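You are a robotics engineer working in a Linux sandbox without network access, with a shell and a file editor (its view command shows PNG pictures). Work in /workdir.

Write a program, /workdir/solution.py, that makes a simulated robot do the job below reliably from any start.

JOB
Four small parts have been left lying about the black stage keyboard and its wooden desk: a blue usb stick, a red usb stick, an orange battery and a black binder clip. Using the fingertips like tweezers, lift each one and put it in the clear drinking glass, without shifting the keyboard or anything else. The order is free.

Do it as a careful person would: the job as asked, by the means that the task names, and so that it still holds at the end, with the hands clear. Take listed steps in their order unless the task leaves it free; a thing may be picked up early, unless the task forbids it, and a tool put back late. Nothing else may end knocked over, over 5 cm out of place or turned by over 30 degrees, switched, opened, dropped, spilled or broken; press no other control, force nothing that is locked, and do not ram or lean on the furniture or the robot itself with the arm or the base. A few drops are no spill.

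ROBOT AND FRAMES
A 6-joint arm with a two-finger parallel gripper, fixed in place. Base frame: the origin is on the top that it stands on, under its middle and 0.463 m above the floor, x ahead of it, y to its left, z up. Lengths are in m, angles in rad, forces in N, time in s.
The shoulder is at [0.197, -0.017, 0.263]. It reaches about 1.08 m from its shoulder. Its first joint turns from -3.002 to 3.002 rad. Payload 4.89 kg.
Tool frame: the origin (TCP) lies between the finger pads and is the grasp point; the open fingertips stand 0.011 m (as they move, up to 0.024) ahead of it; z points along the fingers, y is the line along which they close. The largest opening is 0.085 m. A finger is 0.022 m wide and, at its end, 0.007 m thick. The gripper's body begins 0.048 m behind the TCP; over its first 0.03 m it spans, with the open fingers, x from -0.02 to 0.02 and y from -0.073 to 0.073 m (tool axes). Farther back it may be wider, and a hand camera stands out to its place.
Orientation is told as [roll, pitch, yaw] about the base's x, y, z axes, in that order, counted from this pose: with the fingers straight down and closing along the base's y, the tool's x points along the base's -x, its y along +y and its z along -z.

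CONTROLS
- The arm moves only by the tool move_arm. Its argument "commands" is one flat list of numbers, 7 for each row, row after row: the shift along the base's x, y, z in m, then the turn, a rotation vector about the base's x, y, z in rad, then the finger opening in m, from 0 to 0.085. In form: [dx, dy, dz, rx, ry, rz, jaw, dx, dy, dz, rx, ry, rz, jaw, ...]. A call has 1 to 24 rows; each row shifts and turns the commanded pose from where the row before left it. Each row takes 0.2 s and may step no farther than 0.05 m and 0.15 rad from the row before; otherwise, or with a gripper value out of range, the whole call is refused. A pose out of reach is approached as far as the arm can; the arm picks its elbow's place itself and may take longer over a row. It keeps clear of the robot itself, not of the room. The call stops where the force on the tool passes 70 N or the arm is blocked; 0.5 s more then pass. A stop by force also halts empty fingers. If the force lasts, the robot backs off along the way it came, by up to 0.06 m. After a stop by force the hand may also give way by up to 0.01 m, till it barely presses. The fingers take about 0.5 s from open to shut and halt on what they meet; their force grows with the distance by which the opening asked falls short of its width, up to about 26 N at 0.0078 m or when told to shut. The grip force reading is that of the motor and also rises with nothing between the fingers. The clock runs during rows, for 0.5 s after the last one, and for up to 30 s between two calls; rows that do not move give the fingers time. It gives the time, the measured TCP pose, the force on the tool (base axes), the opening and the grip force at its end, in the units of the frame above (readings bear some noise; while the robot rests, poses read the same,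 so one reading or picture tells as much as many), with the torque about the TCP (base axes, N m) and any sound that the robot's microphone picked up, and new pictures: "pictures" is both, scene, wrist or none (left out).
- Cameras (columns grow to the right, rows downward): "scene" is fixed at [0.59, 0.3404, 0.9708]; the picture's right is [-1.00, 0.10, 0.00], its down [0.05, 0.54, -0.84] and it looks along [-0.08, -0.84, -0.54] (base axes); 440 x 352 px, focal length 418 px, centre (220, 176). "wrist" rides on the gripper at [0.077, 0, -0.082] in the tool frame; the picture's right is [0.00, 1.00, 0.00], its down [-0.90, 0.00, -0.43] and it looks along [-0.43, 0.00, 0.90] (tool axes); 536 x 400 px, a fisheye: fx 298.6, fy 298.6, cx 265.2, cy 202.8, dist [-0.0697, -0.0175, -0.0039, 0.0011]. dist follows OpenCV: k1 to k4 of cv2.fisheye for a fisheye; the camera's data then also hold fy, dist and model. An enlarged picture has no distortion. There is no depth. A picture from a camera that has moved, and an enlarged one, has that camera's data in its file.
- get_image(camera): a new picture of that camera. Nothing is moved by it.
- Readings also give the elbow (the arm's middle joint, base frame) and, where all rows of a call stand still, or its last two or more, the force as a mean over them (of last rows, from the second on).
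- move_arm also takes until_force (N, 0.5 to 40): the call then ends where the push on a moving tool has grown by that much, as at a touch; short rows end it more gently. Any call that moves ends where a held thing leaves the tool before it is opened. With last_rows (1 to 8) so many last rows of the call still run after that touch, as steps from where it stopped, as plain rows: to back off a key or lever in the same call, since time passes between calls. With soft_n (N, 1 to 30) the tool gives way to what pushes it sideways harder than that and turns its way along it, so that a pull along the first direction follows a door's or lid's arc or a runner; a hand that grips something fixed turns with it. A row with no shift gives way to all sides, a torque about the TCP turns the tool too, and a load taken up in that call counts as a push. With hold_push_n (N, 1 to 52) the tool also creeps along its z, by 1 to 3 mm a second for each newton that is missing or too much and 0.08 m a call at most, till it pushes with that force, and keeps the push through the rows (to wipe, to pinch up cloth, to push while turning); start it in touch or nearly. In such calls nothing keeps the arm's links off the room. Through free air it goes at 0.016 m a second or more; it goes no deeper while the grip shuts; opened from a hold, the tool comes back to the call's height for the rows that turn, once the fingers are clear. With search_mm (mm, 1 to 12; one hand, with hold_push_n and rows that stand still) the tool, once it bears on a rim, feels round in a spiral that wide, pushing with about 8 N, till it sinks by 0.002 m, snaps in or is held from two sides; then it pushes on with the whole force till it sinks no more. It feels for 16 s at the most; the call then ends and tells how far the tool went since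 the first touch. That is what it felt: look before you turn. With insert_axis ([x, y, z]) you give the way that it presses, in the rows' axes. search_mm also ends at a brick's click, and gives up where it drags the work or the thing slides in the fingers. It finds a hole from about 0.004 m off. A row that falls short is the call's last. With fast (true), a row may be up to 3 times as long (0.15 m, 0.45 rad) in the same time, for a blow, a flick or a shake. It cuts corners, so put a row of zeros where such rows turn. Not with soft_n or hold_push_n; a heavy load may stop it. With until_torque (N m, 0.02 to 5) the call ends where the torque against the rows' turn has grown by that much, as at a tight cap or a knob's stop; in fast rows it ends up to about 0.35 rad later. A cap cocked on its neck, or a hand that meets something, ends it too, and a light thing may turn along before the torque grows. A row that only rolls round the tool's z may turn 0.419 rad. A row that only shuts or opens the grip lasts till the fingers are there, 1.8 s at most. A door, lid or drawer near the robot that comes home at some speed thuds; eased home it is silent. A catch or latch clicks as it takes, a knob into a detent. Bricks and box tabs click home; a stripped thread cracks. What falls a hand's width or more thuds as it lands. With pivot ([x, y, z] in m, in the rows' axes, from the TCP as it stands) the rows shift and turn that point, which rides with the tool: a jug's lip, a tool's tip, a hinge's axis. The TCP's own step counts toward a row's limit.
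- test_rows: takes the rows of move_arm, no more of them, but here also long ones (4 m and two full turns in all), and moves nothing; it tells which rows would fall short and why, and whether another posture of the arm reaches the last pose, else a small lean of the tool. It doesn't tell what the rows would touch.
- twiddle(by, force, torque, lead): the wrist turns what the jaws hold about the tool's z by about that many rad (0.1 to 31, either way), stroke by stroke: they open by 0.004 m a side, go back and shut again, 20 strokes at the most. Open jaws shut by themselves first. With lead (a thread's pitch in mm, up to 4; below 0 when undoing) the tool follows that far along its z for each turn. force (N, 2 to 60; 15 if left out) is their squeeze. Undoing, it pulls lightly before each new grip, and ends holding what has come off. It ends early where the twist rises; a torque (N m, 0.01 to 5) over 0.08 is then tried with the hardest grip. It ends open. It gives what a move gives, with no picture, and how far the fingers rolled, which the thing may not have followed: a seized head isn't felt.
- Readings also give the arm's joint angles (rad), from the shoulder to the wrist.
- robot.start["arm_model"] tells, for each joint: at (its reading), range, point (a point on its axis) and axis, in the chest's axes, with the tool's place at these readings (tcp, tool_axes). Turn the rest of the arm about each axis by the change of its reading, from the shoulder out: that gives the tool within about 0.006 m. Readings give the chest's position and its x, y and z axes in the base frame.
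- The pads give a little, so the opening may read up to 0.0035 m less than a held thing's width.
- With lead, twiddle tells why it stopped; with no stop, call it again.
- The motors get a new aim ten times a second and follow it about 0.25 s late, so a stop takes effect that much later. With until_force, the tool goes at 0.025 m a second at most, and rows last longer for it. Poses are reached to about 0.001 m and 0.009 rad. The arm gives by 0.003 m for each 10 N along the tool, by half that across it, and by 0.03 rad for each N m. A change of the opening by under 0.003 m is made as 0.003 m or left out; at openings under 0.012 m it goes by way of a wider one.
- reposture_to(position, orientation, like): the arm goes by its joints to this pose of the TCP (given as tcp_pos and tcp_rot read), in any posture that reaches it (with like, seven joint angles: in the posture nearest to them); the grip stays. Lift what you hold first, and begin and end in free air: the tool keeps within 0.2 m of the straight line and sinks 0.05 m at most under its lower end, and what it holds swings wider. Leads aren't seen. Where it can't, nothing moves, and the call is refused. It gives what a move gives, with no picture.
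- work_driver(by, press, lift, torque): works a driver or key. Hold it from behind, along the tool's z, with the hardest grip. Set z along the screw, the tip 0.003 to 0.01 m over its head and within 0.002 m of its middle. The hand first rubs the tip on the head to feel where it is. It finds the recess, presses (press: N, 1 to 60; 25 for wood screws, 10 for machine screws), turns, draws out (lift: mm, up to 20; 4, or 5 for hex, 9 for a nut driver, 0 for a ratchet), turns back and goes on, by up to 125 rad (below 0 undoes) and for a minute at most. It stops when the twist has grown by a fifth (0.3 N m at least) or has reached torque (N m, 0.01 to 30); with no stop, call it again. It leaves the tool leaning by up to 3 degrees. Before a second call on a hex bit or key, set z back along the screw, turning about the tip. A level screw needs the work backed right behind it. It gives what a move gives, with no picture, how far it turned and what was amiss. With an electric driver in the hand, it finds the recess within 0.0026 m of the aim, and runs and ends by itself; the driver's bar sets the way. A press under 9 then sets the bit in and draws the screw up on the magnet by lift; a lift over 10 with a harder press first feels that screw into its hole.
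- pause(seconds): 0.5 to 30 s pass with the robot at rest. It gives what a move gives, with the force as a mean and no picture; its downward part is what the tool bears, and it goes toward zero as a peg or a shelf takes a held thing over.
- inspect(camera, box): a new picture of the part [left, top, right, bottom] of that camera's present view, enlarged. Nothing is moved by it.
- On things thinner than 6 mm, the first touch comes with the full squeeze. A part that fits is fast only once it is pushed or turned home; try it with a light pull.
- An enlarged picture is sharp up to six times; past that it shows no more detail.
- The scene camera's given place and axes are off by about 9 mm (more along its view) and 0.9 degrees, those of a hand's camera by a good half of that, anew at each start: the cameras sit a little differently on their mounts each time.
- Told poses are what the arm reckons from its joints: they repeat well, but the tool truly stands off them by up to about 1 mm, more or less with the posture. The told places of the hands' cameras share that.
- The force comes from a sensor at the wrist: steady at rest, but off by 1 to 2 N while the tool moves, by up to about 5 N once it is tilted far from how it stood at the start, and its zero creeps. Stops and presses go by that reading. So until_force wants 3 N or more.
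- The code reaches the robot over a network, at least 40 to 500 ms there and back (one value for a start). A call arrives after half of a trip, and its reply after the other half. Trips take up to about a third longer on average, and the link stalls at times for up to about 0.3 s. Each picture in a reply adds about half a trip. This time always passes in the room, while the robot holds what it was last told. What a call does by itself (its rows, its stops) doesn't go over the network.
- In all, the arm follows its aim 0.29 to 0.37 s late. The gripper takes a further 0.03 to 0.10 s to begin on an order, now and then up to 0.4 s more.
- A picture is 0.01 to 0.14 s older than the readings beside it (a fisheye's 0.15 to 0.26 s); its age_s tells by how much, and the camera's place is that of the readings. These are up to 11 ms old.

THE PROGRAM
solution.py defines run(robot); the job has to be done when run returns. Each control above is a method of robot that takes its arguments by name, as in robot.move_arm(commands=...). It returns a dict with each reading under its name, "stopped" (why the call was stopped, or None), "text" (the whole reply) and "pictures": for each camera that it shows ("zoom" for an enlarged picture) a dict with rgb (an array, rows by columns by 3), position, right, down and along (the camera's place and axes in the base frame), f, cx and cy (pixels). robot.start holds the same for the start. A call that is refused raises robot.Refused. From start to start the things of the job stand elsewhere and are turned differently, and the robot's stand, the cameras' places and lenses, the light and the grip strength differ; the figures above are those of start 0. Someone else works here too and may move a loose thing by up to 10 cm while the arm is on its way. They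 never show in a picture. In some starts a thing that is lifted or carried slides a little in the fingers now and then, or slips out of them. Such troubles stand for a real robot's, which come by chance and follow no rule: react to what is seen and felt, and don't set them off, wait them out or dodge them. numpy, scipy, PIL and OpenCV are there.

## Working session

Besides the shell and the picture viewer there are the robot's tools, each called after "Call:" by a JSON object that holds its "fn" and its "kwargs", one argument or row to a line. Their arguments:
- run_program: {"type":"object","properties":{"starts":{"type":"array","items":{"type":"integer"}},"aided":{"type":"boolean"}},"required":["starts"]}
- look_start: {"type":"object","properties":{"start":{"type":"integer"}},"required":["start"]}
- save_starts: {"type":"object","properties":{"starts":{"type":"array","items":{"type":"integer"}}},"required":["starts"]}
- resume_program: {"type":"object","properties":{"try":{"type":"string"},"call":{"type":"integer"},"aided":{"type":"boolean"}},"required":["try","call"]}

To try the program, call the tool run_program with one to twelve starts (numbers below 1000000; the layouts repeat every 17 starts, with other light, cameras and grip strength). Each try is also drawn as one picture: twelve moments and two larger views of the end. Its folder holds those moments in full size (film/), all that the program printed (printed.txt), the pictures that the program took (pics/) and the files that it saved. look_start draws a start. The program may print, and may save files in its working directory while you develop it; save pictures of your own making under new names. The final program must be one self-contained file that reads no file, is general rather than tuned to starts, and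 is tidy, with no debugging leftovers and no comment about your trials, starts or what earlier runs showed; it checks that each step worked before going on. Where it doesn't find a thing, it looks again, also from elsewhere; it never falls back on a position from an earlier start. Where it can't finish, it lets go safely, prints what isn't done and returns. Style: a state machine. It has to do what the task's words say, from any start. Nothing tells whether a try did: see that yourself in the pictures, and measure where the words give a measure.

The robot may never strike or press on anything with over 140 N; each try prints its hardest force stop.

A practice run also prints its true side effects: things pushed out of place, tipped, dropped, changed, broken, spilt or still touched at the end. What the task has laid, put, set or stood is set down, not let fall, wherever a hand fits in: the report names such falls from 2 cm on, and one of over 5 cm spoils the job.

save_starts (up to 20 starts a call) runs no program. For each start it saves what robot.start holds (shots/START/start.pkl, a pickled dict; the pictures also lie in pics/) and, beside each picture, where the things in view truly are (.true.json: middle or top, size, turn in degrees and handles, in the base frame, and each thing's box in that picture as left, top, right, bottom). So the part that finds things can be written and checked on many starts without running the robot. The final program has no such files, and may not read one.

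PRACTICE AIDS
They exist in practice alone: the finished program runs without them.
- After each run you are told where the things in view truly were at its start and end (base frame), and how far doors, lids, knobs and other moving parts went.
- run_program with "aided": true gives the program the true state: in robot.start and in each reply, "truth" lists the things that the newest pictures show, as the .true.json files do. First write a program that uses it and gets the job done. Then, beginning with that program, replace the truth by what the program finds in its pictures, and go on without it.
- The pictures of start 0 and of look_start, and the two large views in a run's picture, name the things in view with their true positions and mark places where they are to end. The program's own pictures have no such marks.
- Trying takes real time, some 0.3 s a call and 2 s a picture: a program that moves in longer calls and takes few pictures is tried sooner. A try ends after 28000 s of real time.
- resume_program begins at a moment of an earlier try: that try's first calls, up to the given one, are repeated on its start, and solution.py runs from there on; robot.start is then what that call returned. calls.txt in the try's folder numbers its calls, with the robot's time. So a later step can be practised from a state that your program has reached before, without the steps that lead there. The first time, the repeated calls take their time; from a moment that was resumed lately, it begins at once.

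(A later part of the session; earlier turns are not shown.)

```bash
cd /workdir; ls dev dev/src; wc -l dev/src/*
```

```text
dev:
base.py
build.py
data.py
ed.py
gather1.py
gather2.py
hook.py
inject.py
kin.py
mont.py
o2.py
off.py
prep.py
probe.py
sol.py
src
src_015
story.py
summ.py
t1.py
t10.py
t11.py
t12.py
t13.py
t14.py
t15.py
t16.py
t17.py
t18.py
t19.py
t2.py
t20.py
t21.py
t22.py
t3.py
t4.py
t5.py
t6.py
t7.py
t8.py
t9.py
vis.py

dev/src:
a_head.py
b_view.py
c_find.py
d_room.py
e_job.py
  107 dev/src/a_head.py
  195 dev/src/b_view.py
  294 dev/src/c_find.py
  340 dev/src/d_room.py
  497 dev/src/e_job.py
 1433 total
```

```bash
cd /workdir/dev; cat src/a_head.py src/b_view.py
```

```text
"""Pick two USB sticks, a battery and a binder clip off a keyboard and its desk and put them in a glass.

The hand camera surveys the place from many sides. Those pictures calibrate the camera and give a point
cloud, against which every motion is planned. Each part is then measured from close by, pinched, carried
and let go as deep in the glass as the hand fits. The class Job at the end is the state machine.

A pose is [x, y, z, lean about x, lean about y, yaw]: the downward tool, turned by yaw and then leaned.
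"""
from dataclasses import dataclass
from itertools import product

import cv2
import numpy as np
from scipy import ndimage
from scipy.optimize import least_squares
from scipy.sparse import coo_matrix
from scipy.sparse.csgraph import connected_components
from scipy.spatial.transform import Rotation

UP = np.array([0.0, 0.0, 1.0])
TOOL_DOWN = np.diag([-1.0, 1.0, -1.0])
JAW_OPEN = 0.085
CAMERA_IN_TOOL = np.array([0.077, 0.0, -0.082])
TOOL_Z_IN_CAMERA = np.array([0.0, -0.431, 0.902])

GLASS_HEIGHT = 0.085
GLASS_RADIUS = 0.0408
GLASS_WALL = 0.0024
GLASS_TAPER = 0.08
GLASS_FLOOR = 0.011

POST_SWING = -1.8       # beyond this angle of the first joint the arm meets the post on its base
POST_HEAD = np.array([-0.08, -0.22, 0.97])
SURVEY_HEIGHT = 0.66    # until the room is mapped the hand stays up here, above everything on the desk
RELEASE_PLAY = 0.004    # by how much the fingers open inside the glass
BLOCKED = 50.0          # the cost of a pose that can't be taken


class Setback(Exception):
    """A step didn't work out; the job goes on another way, shunning the pose that may be to blame."""

    def __init__(self, reason, pose=None):
        super().__init__(reason)
        self.pose = pose


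# ---------------------------------------------------------------- geometry

def turn(vector):
    """Rotation matrix (or matrices) of a rotation vector."""
    return Rotation.from_rotvec(vector).as_matrix()


def unit(vectors):
    return vectors / np.linalg.norm(vectors, axis=-1, keepdims=True)


def wrap(angle, period=2 * np.pi):
    return (angle + period / 2) % period - period / 2


def heading(vector):
    return np.arctan2(vector[..., 1], vector[..., 0])


def level(angle):
    """Horizontal unit vector(s) with that heading."""
    return np.stack([np.cos(angle), np.sin(angle), np.zeros_like(angle)], -1)


def tool_axes(poses):
    flat = np.reshape(poses, (-1, 6))
    axes = turn(np.c_[flat[:, 3:5], np.zeros(len(flat))]) @ turn(flat[:, 5:] * UP) @ TOOL_DOWN
    return axes.reshape(np.shape(poses)[:-1] + (3, 3))


def pose_of(position, axes):
    """The pose(s) with these tool axes; the yaw lies within half a turn of zero."""
    lean = np.cross(UP, -axes[..., 2]) / np.sinc(np.arccos(np.clip(-axes[..., 2:, 2], -1, 1)) / np.pi)
    yaw = heading(-(turn(-lean) @ axes)[..., 0])
    return np.concatenate([position, lean[..., :2], yaw[..., None]], -1)


def placed(poses, points):
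    """Points of the tool frame in the base frame, for each pose."""
    return poses[..., None, :3] + points[:, :3] @ np.swapaxes(tool_axes(poses), -1, -2)


def shifted(pose, shift):
    return pose + np.concatenate([shift, np.zeros_like(shift)], -1)


def along(polyline, spacing):
    """Evenly spaced points on a polyline, each with its tangent."""
    points, tangents = [], []
    for a, b in zip(np.array(polyline[:-1], float), np.array(polyline[1:], float)):
        count = max(1, round(np.linalg.norm(b - a) / spacing))
        points += [a + (b - a) * (k + 0.5) / count for k in range(count)]
        tangents += [unit(b - a)] * count
    return np.array(points), np.array(tangents)


def tip_reach(jaw):
    """How far the fingertips stand ahead of the TCP at an opening."""
    return 0.0104 + np.sqrt(0.05715 ** 2 - (0.0376 - (JAW_OPEN - jaw) / 2) ** 2) - 0.04304


# ---------------------------------------------------------------- pictures

class View:
    """A picture of the hand camera, fisheye or enlarged, with the hand's pose at that moment."""

    def __init__(self, picture, pose, jaw, mount):
        self.rgb = picture["rgb"]
        self.size = np.array(self.rgb.shape[1::-1])
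        self.focal = np.array([picture["f"], picture.get("fy", picture["f"])], float)
        self.centre = np.array([picture["cx"], picture["cy"]], float)
        self.dist = picture.get("dist")
        self.pose, self.jaw = pose, jaw
        self.told_origin = np.array(picture["position"], float)
        left, _, right = np.linalg.svd(np.array([picture[k] for k in ("right", "down", "along")], float).T)
        self.told_axes = left @ right
        self.correct(mount)

    def correct(self, mount):
        """Applies the camera's offset on its mount: a shift and a turn in the camera's own axes."""
        self.origin = self.told_origin + self.told_axes @ mount[:3]
        self.axes = self.told_axes @ turn(mount[3:])
        self.clear = np.full(self.rgb.shape[:2], 255, np.uint8)
        if self.dist is not None:
            rows, columns = np.indices(self.clear.shape)
            self.clear[np.hypot(columns - self.centre[0], rows - self.centre[1]) > 0.92 * self.focal[0]] = 0
        tip, half = tip_reach(self.jaw), self.jaw / 2
        boxes = [(0.011, half, half + 0.008, 0.0, 0.04), (0.012, half, half + 0.016, 0.018, 0.055),
                 (0.016, half - 0.003, half + 0.032, 0.042, 0.065), (0.016, half, 0.073, 0.055, 0.08),
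                 (0.02, 0.0, 0.073, 0.075, 0.1)]
        for (x, inner, outer, near, far), side in product(boxes, (-1, 1)):
            self.hide(list(product((-x, 0.0, x), side * np.linspace(inner, outer, 4), tip - np.linspace(near, far, 3))),
                      0.0025 if mount.any() else 0.006)

    def hide(self, points, margin):
        """Marks what these points of the tool frame cover in the picture as being of no use."""
        points = (np.array(points)[:, None] + list(product((-margin, margin), repeat=3))).reshape(-1, 3)
        pixels = np.clip(self.project(placed(self.pose, points)), -5000, 5000)
        cv2.fillConvexPoly(self.clear, cv2.convexHull(pixels.astype(np.int32)), 0)

    def _distortion(self, angle):
        square, k = angle * angle, self.dist
        return 1 + square * (k[0] + square * (k[1] + square * (k[2] + square * k[3])))

    def project(self, points):
        local = (points - self.origin) @ self.axes
        if self.dist is None:
            return self.centre + self.focal * local[..., :2] / np.maximum(local[..., 2:], 1e-4)
        radius = np.hypot(local[..., 0], local[..., 1]) + 1e-9
        angle = np.minimum(np.arctan2(radius, local[..., 2]), 1.4)
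        return self.centre + self.focal * local[..., :2] * (angle * self._distortion(angle) / radius)[..., None]

    def bearings(self, pixels):
        """Unit rays through the pixels, in the camera's axes."""
        flat = (pixels - self.centre) / self.focal
        radius = np.linalg.norm(flat, axis=-1) + 1e-9
        angle = np.arctan(radius)
        if self.dist is not None:
            for _ in range(15):
                angle = np.minimum(radius / self._distortion(angle), 1.4)
        return np.concatenate([flat * (np.sin(angle) / radius)[..., None], np.cos(angle)[..., None]], -1)

    def rays(self, pixels):
        return self.bearings(pixels) @ self.axes.T

    def sample(self, image, points):
        """The values of an image of this view at a grid of points, and whether those are in sight."""
        pixels = np.clip(self.project(points), -9, 9999).astype(np.float32)
        values = cv2.remap(image, pixels, None, cv2.INTER_LINEAR, borderMode=cv2.BORDER_REPLICATE)
        return values, cv2.remap(self.clear, pixels, None, cv2.INTER_NEAREST) > 0


def feature_tracks(views):
    """Features seen in three views or more, as a bearing, a view number and a track number per sighting."""
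    sift = cv2.SIFT_create(2500, contrastThreshold=0.012, edgeThreshold=12, enable_precise_upscale=True)
    bearings, descriptors = [], []
    for view in views:
        grey = (255 * (cv2.cvtColor(view.rgb, cv2.COLOR_RGB2GRAY) / 255) ** 0.7).astype(np.uint8)
        keys, described = sift.detectAndCompute(grey, cv2.erode(view.clear, np.ones((21, 21))))
        small = np.array([key.size < 14 for key in keys])
        bearings.append(view.bearings(np.array([key.pt for key in keys])[small]))
        descriptors.append(np.sqrt(described / described.sum(1, keepdims=True))[small])
    first = np.cumsum([0] + [len(b) for b in bearings])
    links = []
    for i, j in zip(*np.tril_indices(len(views), -1)):
        rays_i, rays_j = bearings[i] @ views[i].axes.T, bearings[j] @ views[j].axes.T
        epipolar = unit(np.cross(rays_i, views[i].origin - views[j].origin))
        distance = 2 - 2 * descriptors[i] @ descriptors[j].T
        distance[(np.abs(epipolar @ rays_j.T) > 0.06) | (rays_i @ rays_j.T < 0.7)] = 2
        match = distance.argmin(1)
        best, second = np.partition(distance, 1, axis=1)[:, :2].T
        good = (best < 0.55 * second) & (best < 0.25) & (distance.argmin(0)[match] == np.arange(len(match)))
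        links += zip(first[i] + np.flatnonzero(good), first[j] + match[good])
    graph = coo_matrix((np.ones(len(links)), np.array(links).T), (first[-1], first[-1]))
    track = connected_components(graph, directed=False)[1]
    number = np.repeat(np.arange(len(views)), np.diff(first))
    sightings = np.bincount(track)
    distinct = np.bincount(np.unique(track * len(views) + number) // len(views))
    keep = ((sightings >= 3) & (sightings == distinct))[track]
    return np.vstack(bearings)[keep], number[keep], np.unique(track[keep], return_inverse=True)[1]


def calibrate(views):
    """The camera's offset on its mount, by bundle adjustment over views with different hand turns."""
    bearings, number, track = feature_tracks(views)
    origins = np.array([view.told_origin for view in views])
    axes = np.array([view.told_axes for view in views])

    def misses(values):
        each = values[6:].reshape(-1, 6) if len(values) > 6 else np.zeros((len(views), 6))
        start = (origins + axes @ values[:3] + each[:, :3])[number]
        rays = np.einsum("nij,nj->ni", (turn(each[:, 3:]) @ axes @ turn(values[3:6]))[number], bearings)
        across = np.eye(3) - rays[:, :, None] * rays[:, None, :]
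        matrix, vector = np.zeros((track.max() + 1, 3, 3)), np.zeros((track.max() + 1, 3, 1))
        np.add.at(matrix, track, across)
        np.add.at(vector, track, across @ start[..., None])
        points = np.linalg.solve(matrix + 1e-9 * np.eye(3), vector)[..., 0]
        return (unit(points[track] - start) - rays) * views[0].focal[0]

    def adjusted(values, spread, **options):
        return least_squares(lambda v: np.r_[misses(v).ravel(), 0.35 * v / spread], values,
                             x_scale=spread, **options).x

    mount, spread = np.zeros(6), np.repeat([0.005, 0.01], 3)
    for scale, limit in ((3, 4), (1, 1.5), (0.5, 1)):
        mount = adjusted(mount, spread, loss="cauchy", f_scale=scale)
        worst = np.zeros(track.max() + 1)
        np.maximum.at(worst, track, np.linalg.norm(misses(mount), axis=1))
        keep = worst[track] < max(limit, np.median(worst))
        bearings, number, track = bearings[keep], number[keep], np.unique(track[keep], return_inverse=True)[1]
    spread = np.r_[spread, np.tile(np.repeat([0.0003, 0.0005], 3), len(views))]
    return adjusted(np.r_[mount, np.zeros(6 * len(views))], spread, loss="soft_l1", f_scale=0.5, max_nfev=8)[:6]


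def depth_map(view, others):
    """A point for every second pixel, by sweeping horizontal planes, and whether it can be trusted."""
    def grey(v):
        return cv2.GaussianBlur(np.sqrt(v.rgb.astype(np.float32).mean(2)), (0, 0), 1.0)

    def mean(image):
        return cv2.blur(image, (7, 7))

    rows, columns = np.indices(view.clear.shape)[:, ::2, ::2]
    rays = view.rays(np.stack([columns, rows], -1))
    slope = rays / np.minimum(rays[..., 2:], -0.2)
    drops = 1 / np.linspace(1 / (view.origin[2] + 0.5), 1 / 0.17, 110)
    own = grey(view)[::2, ::2].copy()
    own_mean = mean(own)
    own_variance = mean(own * own) - own_mean ** 2 + 0.003
    images, scores = [grey(other) for other in others], []
    for drop in drops:
        points = view.origin - slope[::2, ::2] * drop
        best, second = np.zeros_like(own), np.zeros_like(own)
        for other, image in zip(others, images):
            pixels = cv2.warpAffine(other.project(points).astype(np.float32), 2 * np.eye(2, 3), own.shape[::-1],
                                    borderMode=cv2.BORDER_REPLICATE)
            seen = cv2.remap(image, pixels, None, cv2.INTER_LINEAR)
            seen_mean = mean(seen)
            variance = mean(seen * seen) - seen_mean ** 2 + 0.003
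            match = (mean(own * seen) - own_mean * seen_mean) / np.sqrt(own_variance * variance)
            match *= cv2.remap(other.clear, pixels, None, cv2.INTER_NEAREST) > 0
            best, second = np.maximum(best, match), np.maximum(second, np.minimum(best, match))
        scores.append((best + second) / 2)
    scores = np.array(scores)
    peak = np.clip(scores.argmax(0), 1, len(drops) - 2)
    below, top, above = (np.take_along_axis(scores, peak[None] + k, 0)[0] for k in (-1, 0, 1))
    fraction = np.clip((above - below) / (2 * np.maximum(2 * top - above - below, 1e-4)), -0.5, 0.5)
    drop = np.interp(peak + fraction, np.arange(len(drops)), drops)
    return view.origin - slope * drop[..., None], (top > 0.7) & (view.clear[::2, ::2] > 0) & (rays[..., 2] < -0.4)


def point_cloud(views):
    """The points on which the depth maps of at least three views agree."""
    maps = []
    for view in views:
        others = sorted((other for other in views if other is not view),
                        key=lambda other: np.linalg.norm(other.origin - view.origin)
                        + 0.1 * np.linalg.norm(other.axes[:, 2] - view.axes[:, 2]))
        maps.append(depth_map(view, others[:4]))
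    cloud = []
    for view, (points, trusted) in zip(views, maps):
        points = points[trusted]
        tolerance = 0.004 + 0.02 * (view.origin[2] - points[:, 2]) ** 2
        agreeing, against = np.zeros(len(points)), np.zeros(len(points))
        for other, (other_points, other_trusted) in zip(views, maps):
            if other is not view:
                cells = np.rint(other.project(points) / 2).astype(int)
                inside = ((cells >= 0) & (cells < other_trusted.shape[::-1])).all(1)
                column, row = (cells * inside[:, None]).T
                seen, rise = inside & other_trusted[row, column], points[:, 2] - other_points[row, column, 2]
                agreeing += seen & (np.abs(rise) < tolerance)
                against += seen & (rise > 0.03)
        cloud.append(points[(agreeing >= 2) & (agreeing > against)])
    return np.vstack(cloud)
```

```bash
cd /workdir/dev; cat src/c_find.py
```

```text
# ---------------------------------------------------------------- the things and how they are found

def blueness(red, green, blue):
    return np.minimum(blue - red, 1.6 * (blue - green)) / (blue + 40)


def redness(red, green, blue):
    return (red - green - 1.5 * np.maximum(green - blue, 0)) / (red + 40)


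def orangeness(red, green, blue):
    return np.minimum(red - blue, np.minimum(2.2 * (red - green), 3.5 * (green - blue))) / (0.4 * red + 180)


def mirrored(*polylines):
    return [[(x, side * y, z) for x, y, z in line] for line in polylines for side in (1, -1)]


@dataclass(eq=False)
class Part:
    """A part in its own frame: the origin is the middle of the body, and x points to the narrow tail."""
    name: str
    body: tuple             # length, width and height of the piece that is pinched
    tail: tuple             # length and width of the plug, cap or handles
    pinch: float            # where along x the fingers close
    outline: list           # edges that show from above and tell the two ends apart
    colour: object = None   # evidence of the body's colour; without one the outline alone is matched
    round: bool = False

    @property
    def least_score(self):
        """Rough sightings that score less than this aren't worth a closer look."""
        return 0.08 if self.colour else 0.33

    def hull(self):
        """Points whose convex hull is the body."""
        half = np.array(self.body) / 2
        if self.round:
            return np.array([(end * half[0], half[1] * np.cos(a), half[2] * np.sin(a))
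                             for end in (-1, 1) for a in np.arange(24) * np.pi / 12])
        bevel = 0.0012
        bulges = unit(np.array([d for d in product((0, 1), repeat=3) if any(d)], float))
        return np.vstack([np.array(sign) * (half - bevel + bevel * bulges) for sign in product((-1, 1), repeat=3)])

    def corners(self):
        """Points that bound the whole part."""
        length, width, height = np.array(self.body) / 2
        return np.array([(x, y * side, z * top) for side, top in product((-1, 1), repeat=2) for x, y, z in
                         ((-length, width, height), (0.0, width, height), (length, width, height),
                          (length + self.tail[0], self.tail[1] / 2, height / 2))])


PLUG = mirrored([(0.022, 0.006, 0.0022), (0.033, 0.006, 0.0022), (0.033, 0.0, 0.0022)])
CAP = mirrored([(0.020, 0.007, 0.0), (0.029, 0.007, 0.0)], [(0.0292, 0.004, 0.006), (0.0292, 0.0, 0.006)])
CLIP = mirrored([(-0.0107, 0.0, 0.0085), (-0.0107, 0.016, 0.0085), (0.0052, 0.016, 0.0085), (0.0052, 0.0, 0.0085)],
                [(0.0097, 0.0127, 0.0), (0.0127, 0.0075, 0.0), (0.0162, 0.0054, 0.0), (0.0357, 0.0063, 0.0),
                 (0.0392, 0.0042, 0.0), (0.0402, 0.0, 0.0)])
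RIM = [GLASS_RADIUS * level(np.radians(np.arange(-180.0, 181.0, 5.0)))]
NEAR_RIM = [GLASS_RADIUS * level(np.radians(np.arange(-70.0, 71.0, 5.0)))]

PARTS = [Part("binder clip", (0.024, 0.032, 0.017), (0.028, 0.013), 0.005, CLIP),
         Part("battery", (0.038, 0.014, 0.014), (0.012, 0.014), 0.005, CAP, orangeness, round=True),
         Part("blue USB stick", (0.042, 0.018, 0.008), (0.012, 0.012), 0.002, PLUG, blueness),
         Part("red USB stick", (0.042, 0.018, 0.008), (0.012, 0.012), 0.002, PLUG, redness)]


@dataclass
class Sighting:
    centre: np.ndarray
    axes: np.ndarray
    score: float

    def place(self, points):
        return self.centre + points @ self.axes.T


def patch(centre, half, cell):
    """A square horizontal grid of points, indexed by x and y."""
    steps = np.arange(-round(half / cell), round(half / cell) + 1) * cell
    return centre + np.stack(np.meshgrid(steps, steps, [0.0], indexing="ij"), -1)[:, :, 0]


def cell_of(grid):
    return grid[1, 0, 0] - grid[0, 0, 0]


def seen_from_above(view, image, grid):
    """An image of a view laid out on a grid, with a weight that is zero where the view is of no use."""
    rays = grid - view.origin
    distance = np.linalg.norm(rays, axis=-1)
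    pixels_per_cell = cell_of(grid) * view.focal[0] / distance.min()
    values, in_sight = view.sample(cv2.GaussianBlur(image, (0, 0), max(0.4 * pixels_per_cell, 0.4)), grid)
    steepness = -rays[..., 2] / distance
    return values, (in_sight * (steepness > 0.35) * (steepness / distance) ** 2).astype(np.float32)


def colour_image(part, view):
    channels = np.moveaxis(cv2.GaussianBlur(view.rgb.astype(np.float32), (0, 0), 0.7), -1, 0)
    return np.maximum(part.colour(*channels), 0)


def edge_field(views, grid, blur):
    """The edges that the views show on a grid, as complex numbers with twice the angle of their normals."""
    total, weights = 0, 1e-6
    for view in views:
        values, weight = seen_from_above(view, np.log(view.rgb.astype(np.float32) + 12), grid)
        if weight.any():
            weight *= cv2.erode(weight, np.ones((3, 3))) > 0
            slope = cv2.Sobel(values, -1, 0, 1) + 1j * cv2.Sobel(values, -1, 1, 0)
            direction = ndimage.gaussian_filter((slope * slope).sum(-1), blur / cell_of(grid))
            energy = ndimage.gaussian_filter((np.abs(slope) ** 2).sum(-1), blur / cell_of(grid))
            grain = 3 * np.median(energy[weight >= weight.max() / 4]) + 1e-4
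            total, weights = total + weight * direction / (energy + grain), weights + weight
    return total / weights + np.zeros(grid.shape[:2], np.complex64)


def outline_scores(outline, views, grid, yaws, blur):
    """How well the outline's edges show, for each yaw and with its origin at each point of the grid."""
    cell = cell_of(grid)
    samples = [along(line, cell / 2) for line in outline]
    points, tangents = (np.vstack(column) for column in zip(*samples))
    half = int(np.linalg.norm(points[:, :2], axis=1).max() / cell) + 2
    scores = np.zeros((len(yaws),) + grid.shape[:2], np.float32)
    for height in np.unique(points[:, 2]):
        field, layer = edge_field(views, grid + height * UP, blur), points[:, 2] == height
        for score, yaw in zip(scores, yaws):
            kernel = np.zeros((2 * half + 1, 2 * half + 1), complex)
            cells = np.rint((points[layer] @ turn(yaw * UP).T)[:, :2] / cell).astype(int) + half
            np.add.at(kernel, tuple(cells.T), -np.exp(2j * (heading(tangents[layer]) + yaw)) / len(points))
            for piece in (np.real, np.imag):
                score += cv2.filter2D(np.float32(piece(field)), -1, piece(kernel), borderType=cv2.BORDER_CONSTANT)
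    return scores


def colour_scores(part, views, grid, yaws):
    """By how much a bar of the body's size has more of its colour than any of the bar's four flanks."""
    layers = [seen_from_above(view, colour_image(part, view), grid) for view in views]
    colour = sum(values * weight for values, weight in layers) / (sum(weight for _, weight in layers) + 1e-6)
    length, width = np.array(part.body[:2]) / 2
    offsets, scores = patch(np.zeros(3), length + 0.011, cell_of(grid)), []
    for yaw in yaws:
        x, y, _ = np.moveaxis(offsets @ turn(yaw * UP), -1, 0)
        regions = [(np.abs(x) < length) & (np.abs(y) < width)]
        for side in (-1, 1):
            regions += [(np.abs(x) < length) & (np.abs(side * y - width - 0.005) < 0.004),
                        (np.abs(y) < width) & (np.abs(side * x - length - 0.005) < 0.004)]
        inside, *flanks = (cv2.filter2D(colour, -1, region / region.sum()) for region in regions)
        scores.append(inside - np.max(flanks, 0))
    return np.array(scores)


def peaks(scores, grid, yaws, count=1, apart=0.015):
    """The best separate maxima of a score volume, best first."""
    best = scores.max(0)
    tops = np.argwhere(best == ndimage.maximum_filter(best, round(2 * apart / cell_of(grid))))
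    tops = tops[np.argsort(-best[tuple(tops.T)])[:count]]
    return [Sighting(grid[i, j], turn(yaws[scores[:, i, j].argmax()] * UP), best[i, j]) for i, j in tops]


def spot(part, views, grid, count=1, allowed=True):
    """Rough sightings of a part whose middle may be at any allowed point of the grid."""
    if part.colour:
        yaws = np.radians(np.arange(0, 180, 12))
        return peaks(colour_scores(part, views, grid, yaws) * allowed, grid, yaws, count)
    cell = cell_of(grid)
    yaws = np.arange(0, 2 * np.pi, cell / 0.012)
    return peaks(outline_scores(part.outline, views, grid, yaws, cell) * allowed, grid, yaws, count)


def fit_outline(outline, views, rough, yaw_steps):
    """A sighting made exact by matching its outline on a fine grid."""
    grid = patch(rough.centre, 0.05, 0.0004)
    yaws = heading(rough.axes[:, 0]) + np.radians(yaw_steps)
    near = np.linalg.norm(grid - rough.centre, axis=-1) < 0.005
    return peaks(outline_scores(outline, views, grid, yaws, 0.0006) * near, grid, yaws)[0]


def colour_rim(part, view, image, sighting, span):
    """Points on the body's silhouette, each with its normal and the pixel within span where the colour ends."""
    hull = part.hull()
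    ring = hull[cv2.convexHull(view.project(sighting.place(hull)).astype(np.float32), returnPoints=False)[:, 0]]
    points, tangents = along(np.r_[ring, ring[:1]], 0.0015)
    hidden = (np.abs(points[:, 0]) > part.body[0] / 2 - 0.003) & (points @ sighting.axes[2] < 0.001)
    points, tangents = points[~hidden], tangents[~hidden]
    pixels = view.project(sighting.place(points))
    normals = unit(view.project(sighting.place(points + 0.001 * tangents)) - pixels)[:, ::-1] * [1, -1]
    scale = view.focal[0] / np.linalg.norm(sighting.centre - view.origin)
    steps = np.arange(-span, span, 0.0001)
    probes = (pixels[:, None] + scale * steps[:, None] * normals[:, None]).astype(np.float32)
    fall = -ndimage.gaussian_filter1d(cv2.remap(image, probes, None, cv2.INTER_LINEAR), 3, order=1, mode="nearest")
    fall *= 1 + 0.4 * steps / span
    in_sight = cv2.remap(view.clear, probes, None, cv2.INTER_NEAREST).all(1)
    found = in_sight & (fall.max(1) > 0.004)
    ends = probes[np.arange(len(probes)), fall.argmax(1)]
    return points[found], normals[found] / scale, ends[found], max(in_sight.sum(), len(found) / 2)


def fit_colour(part, views, rough, resting=False):
    """A sighting made exact by fitting the body to the rim of its colour, scored by the share that fits.

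    A resting part keeps the rough height and slope. Otherwise any print on a flat top face fixes the height:
    it has to coincide in the first and the last view.
    """
    def sighting(values, score=0.0):
        return Sighting(values[:3], Rotation.from_euler("xyz", values[3:]).as_matrix(), score)

    def gaps(values):
        return np.concatenate([((view.project(sighting(values).place(points)) - ends) * normals).sum(1)
                               for view, (points, normals, ends, _) in zip(views, rims)]) / 0.0003

    def mismatch(values):
        first, last = (ndimage.map_coordinates(prints[k], views[k].project(sighting(values).place(face)).T[::-1],
                                               order=1) for k in (0, -1))
        return (first - last) / 0.04

    images, prints = [colour_image(part, view) for view in views], []
    for view, image in zip(views, images):
        millimetre = 0.001 * view.focal[0] / np.linalg.norm(rough.centre - view.origin)
        prints.append(cv2.GaussianBlur(image, (0, 0), 0.4 * millimetre) - cv2.GaussianBlur(image, (0, 0), millimetre))
    face = patch(UP * part.body[2] / 2, part.body[0] / 2, 0.0006).reshape(-1, 3)
    printed = rough.axes[2, 2] > 0.99 and not part.round
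    face = face[(np.abs(face[:, :2]) < np.array(part.body[:2]) / 2 - 0.004).all(1) & printed]
    start = values = np.r_[rough.centre, Rotation.from_matrix(rough.axes).as_euler("xyz")]
    for span, weight in ((0.005, 0), (0.004, 0), (0.003, 1), (0.002, 2), (0.0015, 2)):
        spread = np.array([0.02, 0.02, 0.01, 0.03 if weight == 2 and not part.round else 0.001, 0.1, 1.0])
        spread[[2, 4]] *= 0.002 if resting else 1
        rims = [colour_rim(part, view, image, sighting(values), span) for view, image in zip(views, images)]
        values = least_squares(lambda v: np.r_[gaps(v), weight * mismatch(v), (v - start) / spread], values,
                               loss="cauchy", f_scale=span / 0.001, x_scale=0.1 * spread, max_nfev=30).x
    return sighting(values, np.sum(np.abs(gaps(values)) < 2.5) / sum(rim[3] for rim in rims))


def outline_support(outline, views, sighting):
    """How well an edge shows at each millimetre of the outline that is in sight, from -1 to 1."""
    points, tangents = (np.vstack(column) for column in zip(*(along(line, 0.001) for line in outline)))
    points, tangents = sighting.place(points), tangents @ sighting.axes.T
    grid = patch(np.r_[sighting.centre[:2], points[:, 2].mean()], 0.045, 0.0004)
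    edges = edge_field(views, grid, 0.0008)[tuple(np.rint((points - grid[0, 0])[:, :2].T / cell_of(grid)).astype(int))]
    return -np.real(edges * np.exp(-2j * heading(tangents)))[edges != 0]


def measure(part, views, rough, desk):
    """The exact sighting of a part in close views from different places, or None if they don't show it."""
    if not part.colour:
        grid = patch(np.r_[rough.centre[:2], desk + part.body[2] / 2], 0.07, 0.0008)
        exact = fit_outline(part.outline, views, spot(part, views, grid)[0], np.arange(-4, 4.1, 0.5))
        return exact if exact.score > 0.45 else None
    spots = [spot(part, [view], patch(rough.centre, 0.06, 0.0008))[0] for view in views]
    if min(each.score for each in spots) < part.least_score:
        return None
    across = [np.eye(3) - np.outer(ray, ray) for ray in (unit(s.centre - v.origin) for s, v in zip(spots, views))]
    crossing = np.linalg.solve(sum(across), sum(a @ view.origin for a, view in zip(across, views)))
    resting = part.round and crossing[2] < desk + 0.03
    if resting:
        ray = crossing - views[-1].origin
        crossing = crossing + ray * (desk + part.body[2] / 2 - crossing[2]) / ray[2]
    start = Sighting(crossing, spots[0].axes, 0.0)
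    exact = fit_colour(part, views, start, resting=resting)
    if exact.score < 0.7 and not part.round:
        rolled = [Sighting(crossing, start.axes @ turn([roll, 0.0, 0.0]), 0.0) for roll in (-0.6, 0.6, np.pi / 2)]
        exact = max([exact] + [fit_colour(part, views, each) for each in rolled], key=lambda each: each.score)
    if exact.score < 0.5:
        return None
    return max((exact, Sighting(exact.centre, exact.axes * [-1, -1, 1], exact.score)),
               key=lambda each: outline_support(part.outline, views, each).sum())


def still_there(part, view, sighting):
    """Whether a close view shows the part where it was measured."""
    if part.colour:
        again, share = fit_colour(part, [view], sighting, resting=True), 0.7
    else:
        again, share = fit_outline(part.outline, [view], sighting, [0.0]), 0.5
    return again.score > share * sighting.score and np.linalg.norm(again.centre - sighting.centre) < 0.004


def find_rim(views, grid, allowed=True):
    """The middle of the glass's rim if the views show it at an allowed point of the grid, else None."""
    best, weak_side = None, 0.17
    for rough in peaks(outline_scores(RIM, views, grid, [0.0], 0.0015) * allowed, grid, [0.0], 5, 0.005):
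        exact = fit_outline(RIM, views, rough, [0.0])
        support = outline_support(RIM, views, exact)
        if len(support) > 900 * np.pi * GLASS_RADIUS and np.percentile(support, 22) > weak_side:
            best, weak_side = exact.centre, np.percentile(support, 22)
    return best


def rim_surrounds_hand(view, rim):
    """Whether the near side of the rim shows where it should: between the camera and the fingers."""
    view.clear[:] = 255
    arc = fit_outline(NEAR_RIM, [view], Sighting(rim, turn(heading(view.origin - rim) * UP), 0.0), [0.0])
    return arc.score > 0.3 and np.percentile(outline_support(NEAR_RIM, [view], arc), 22) > 0.11
```

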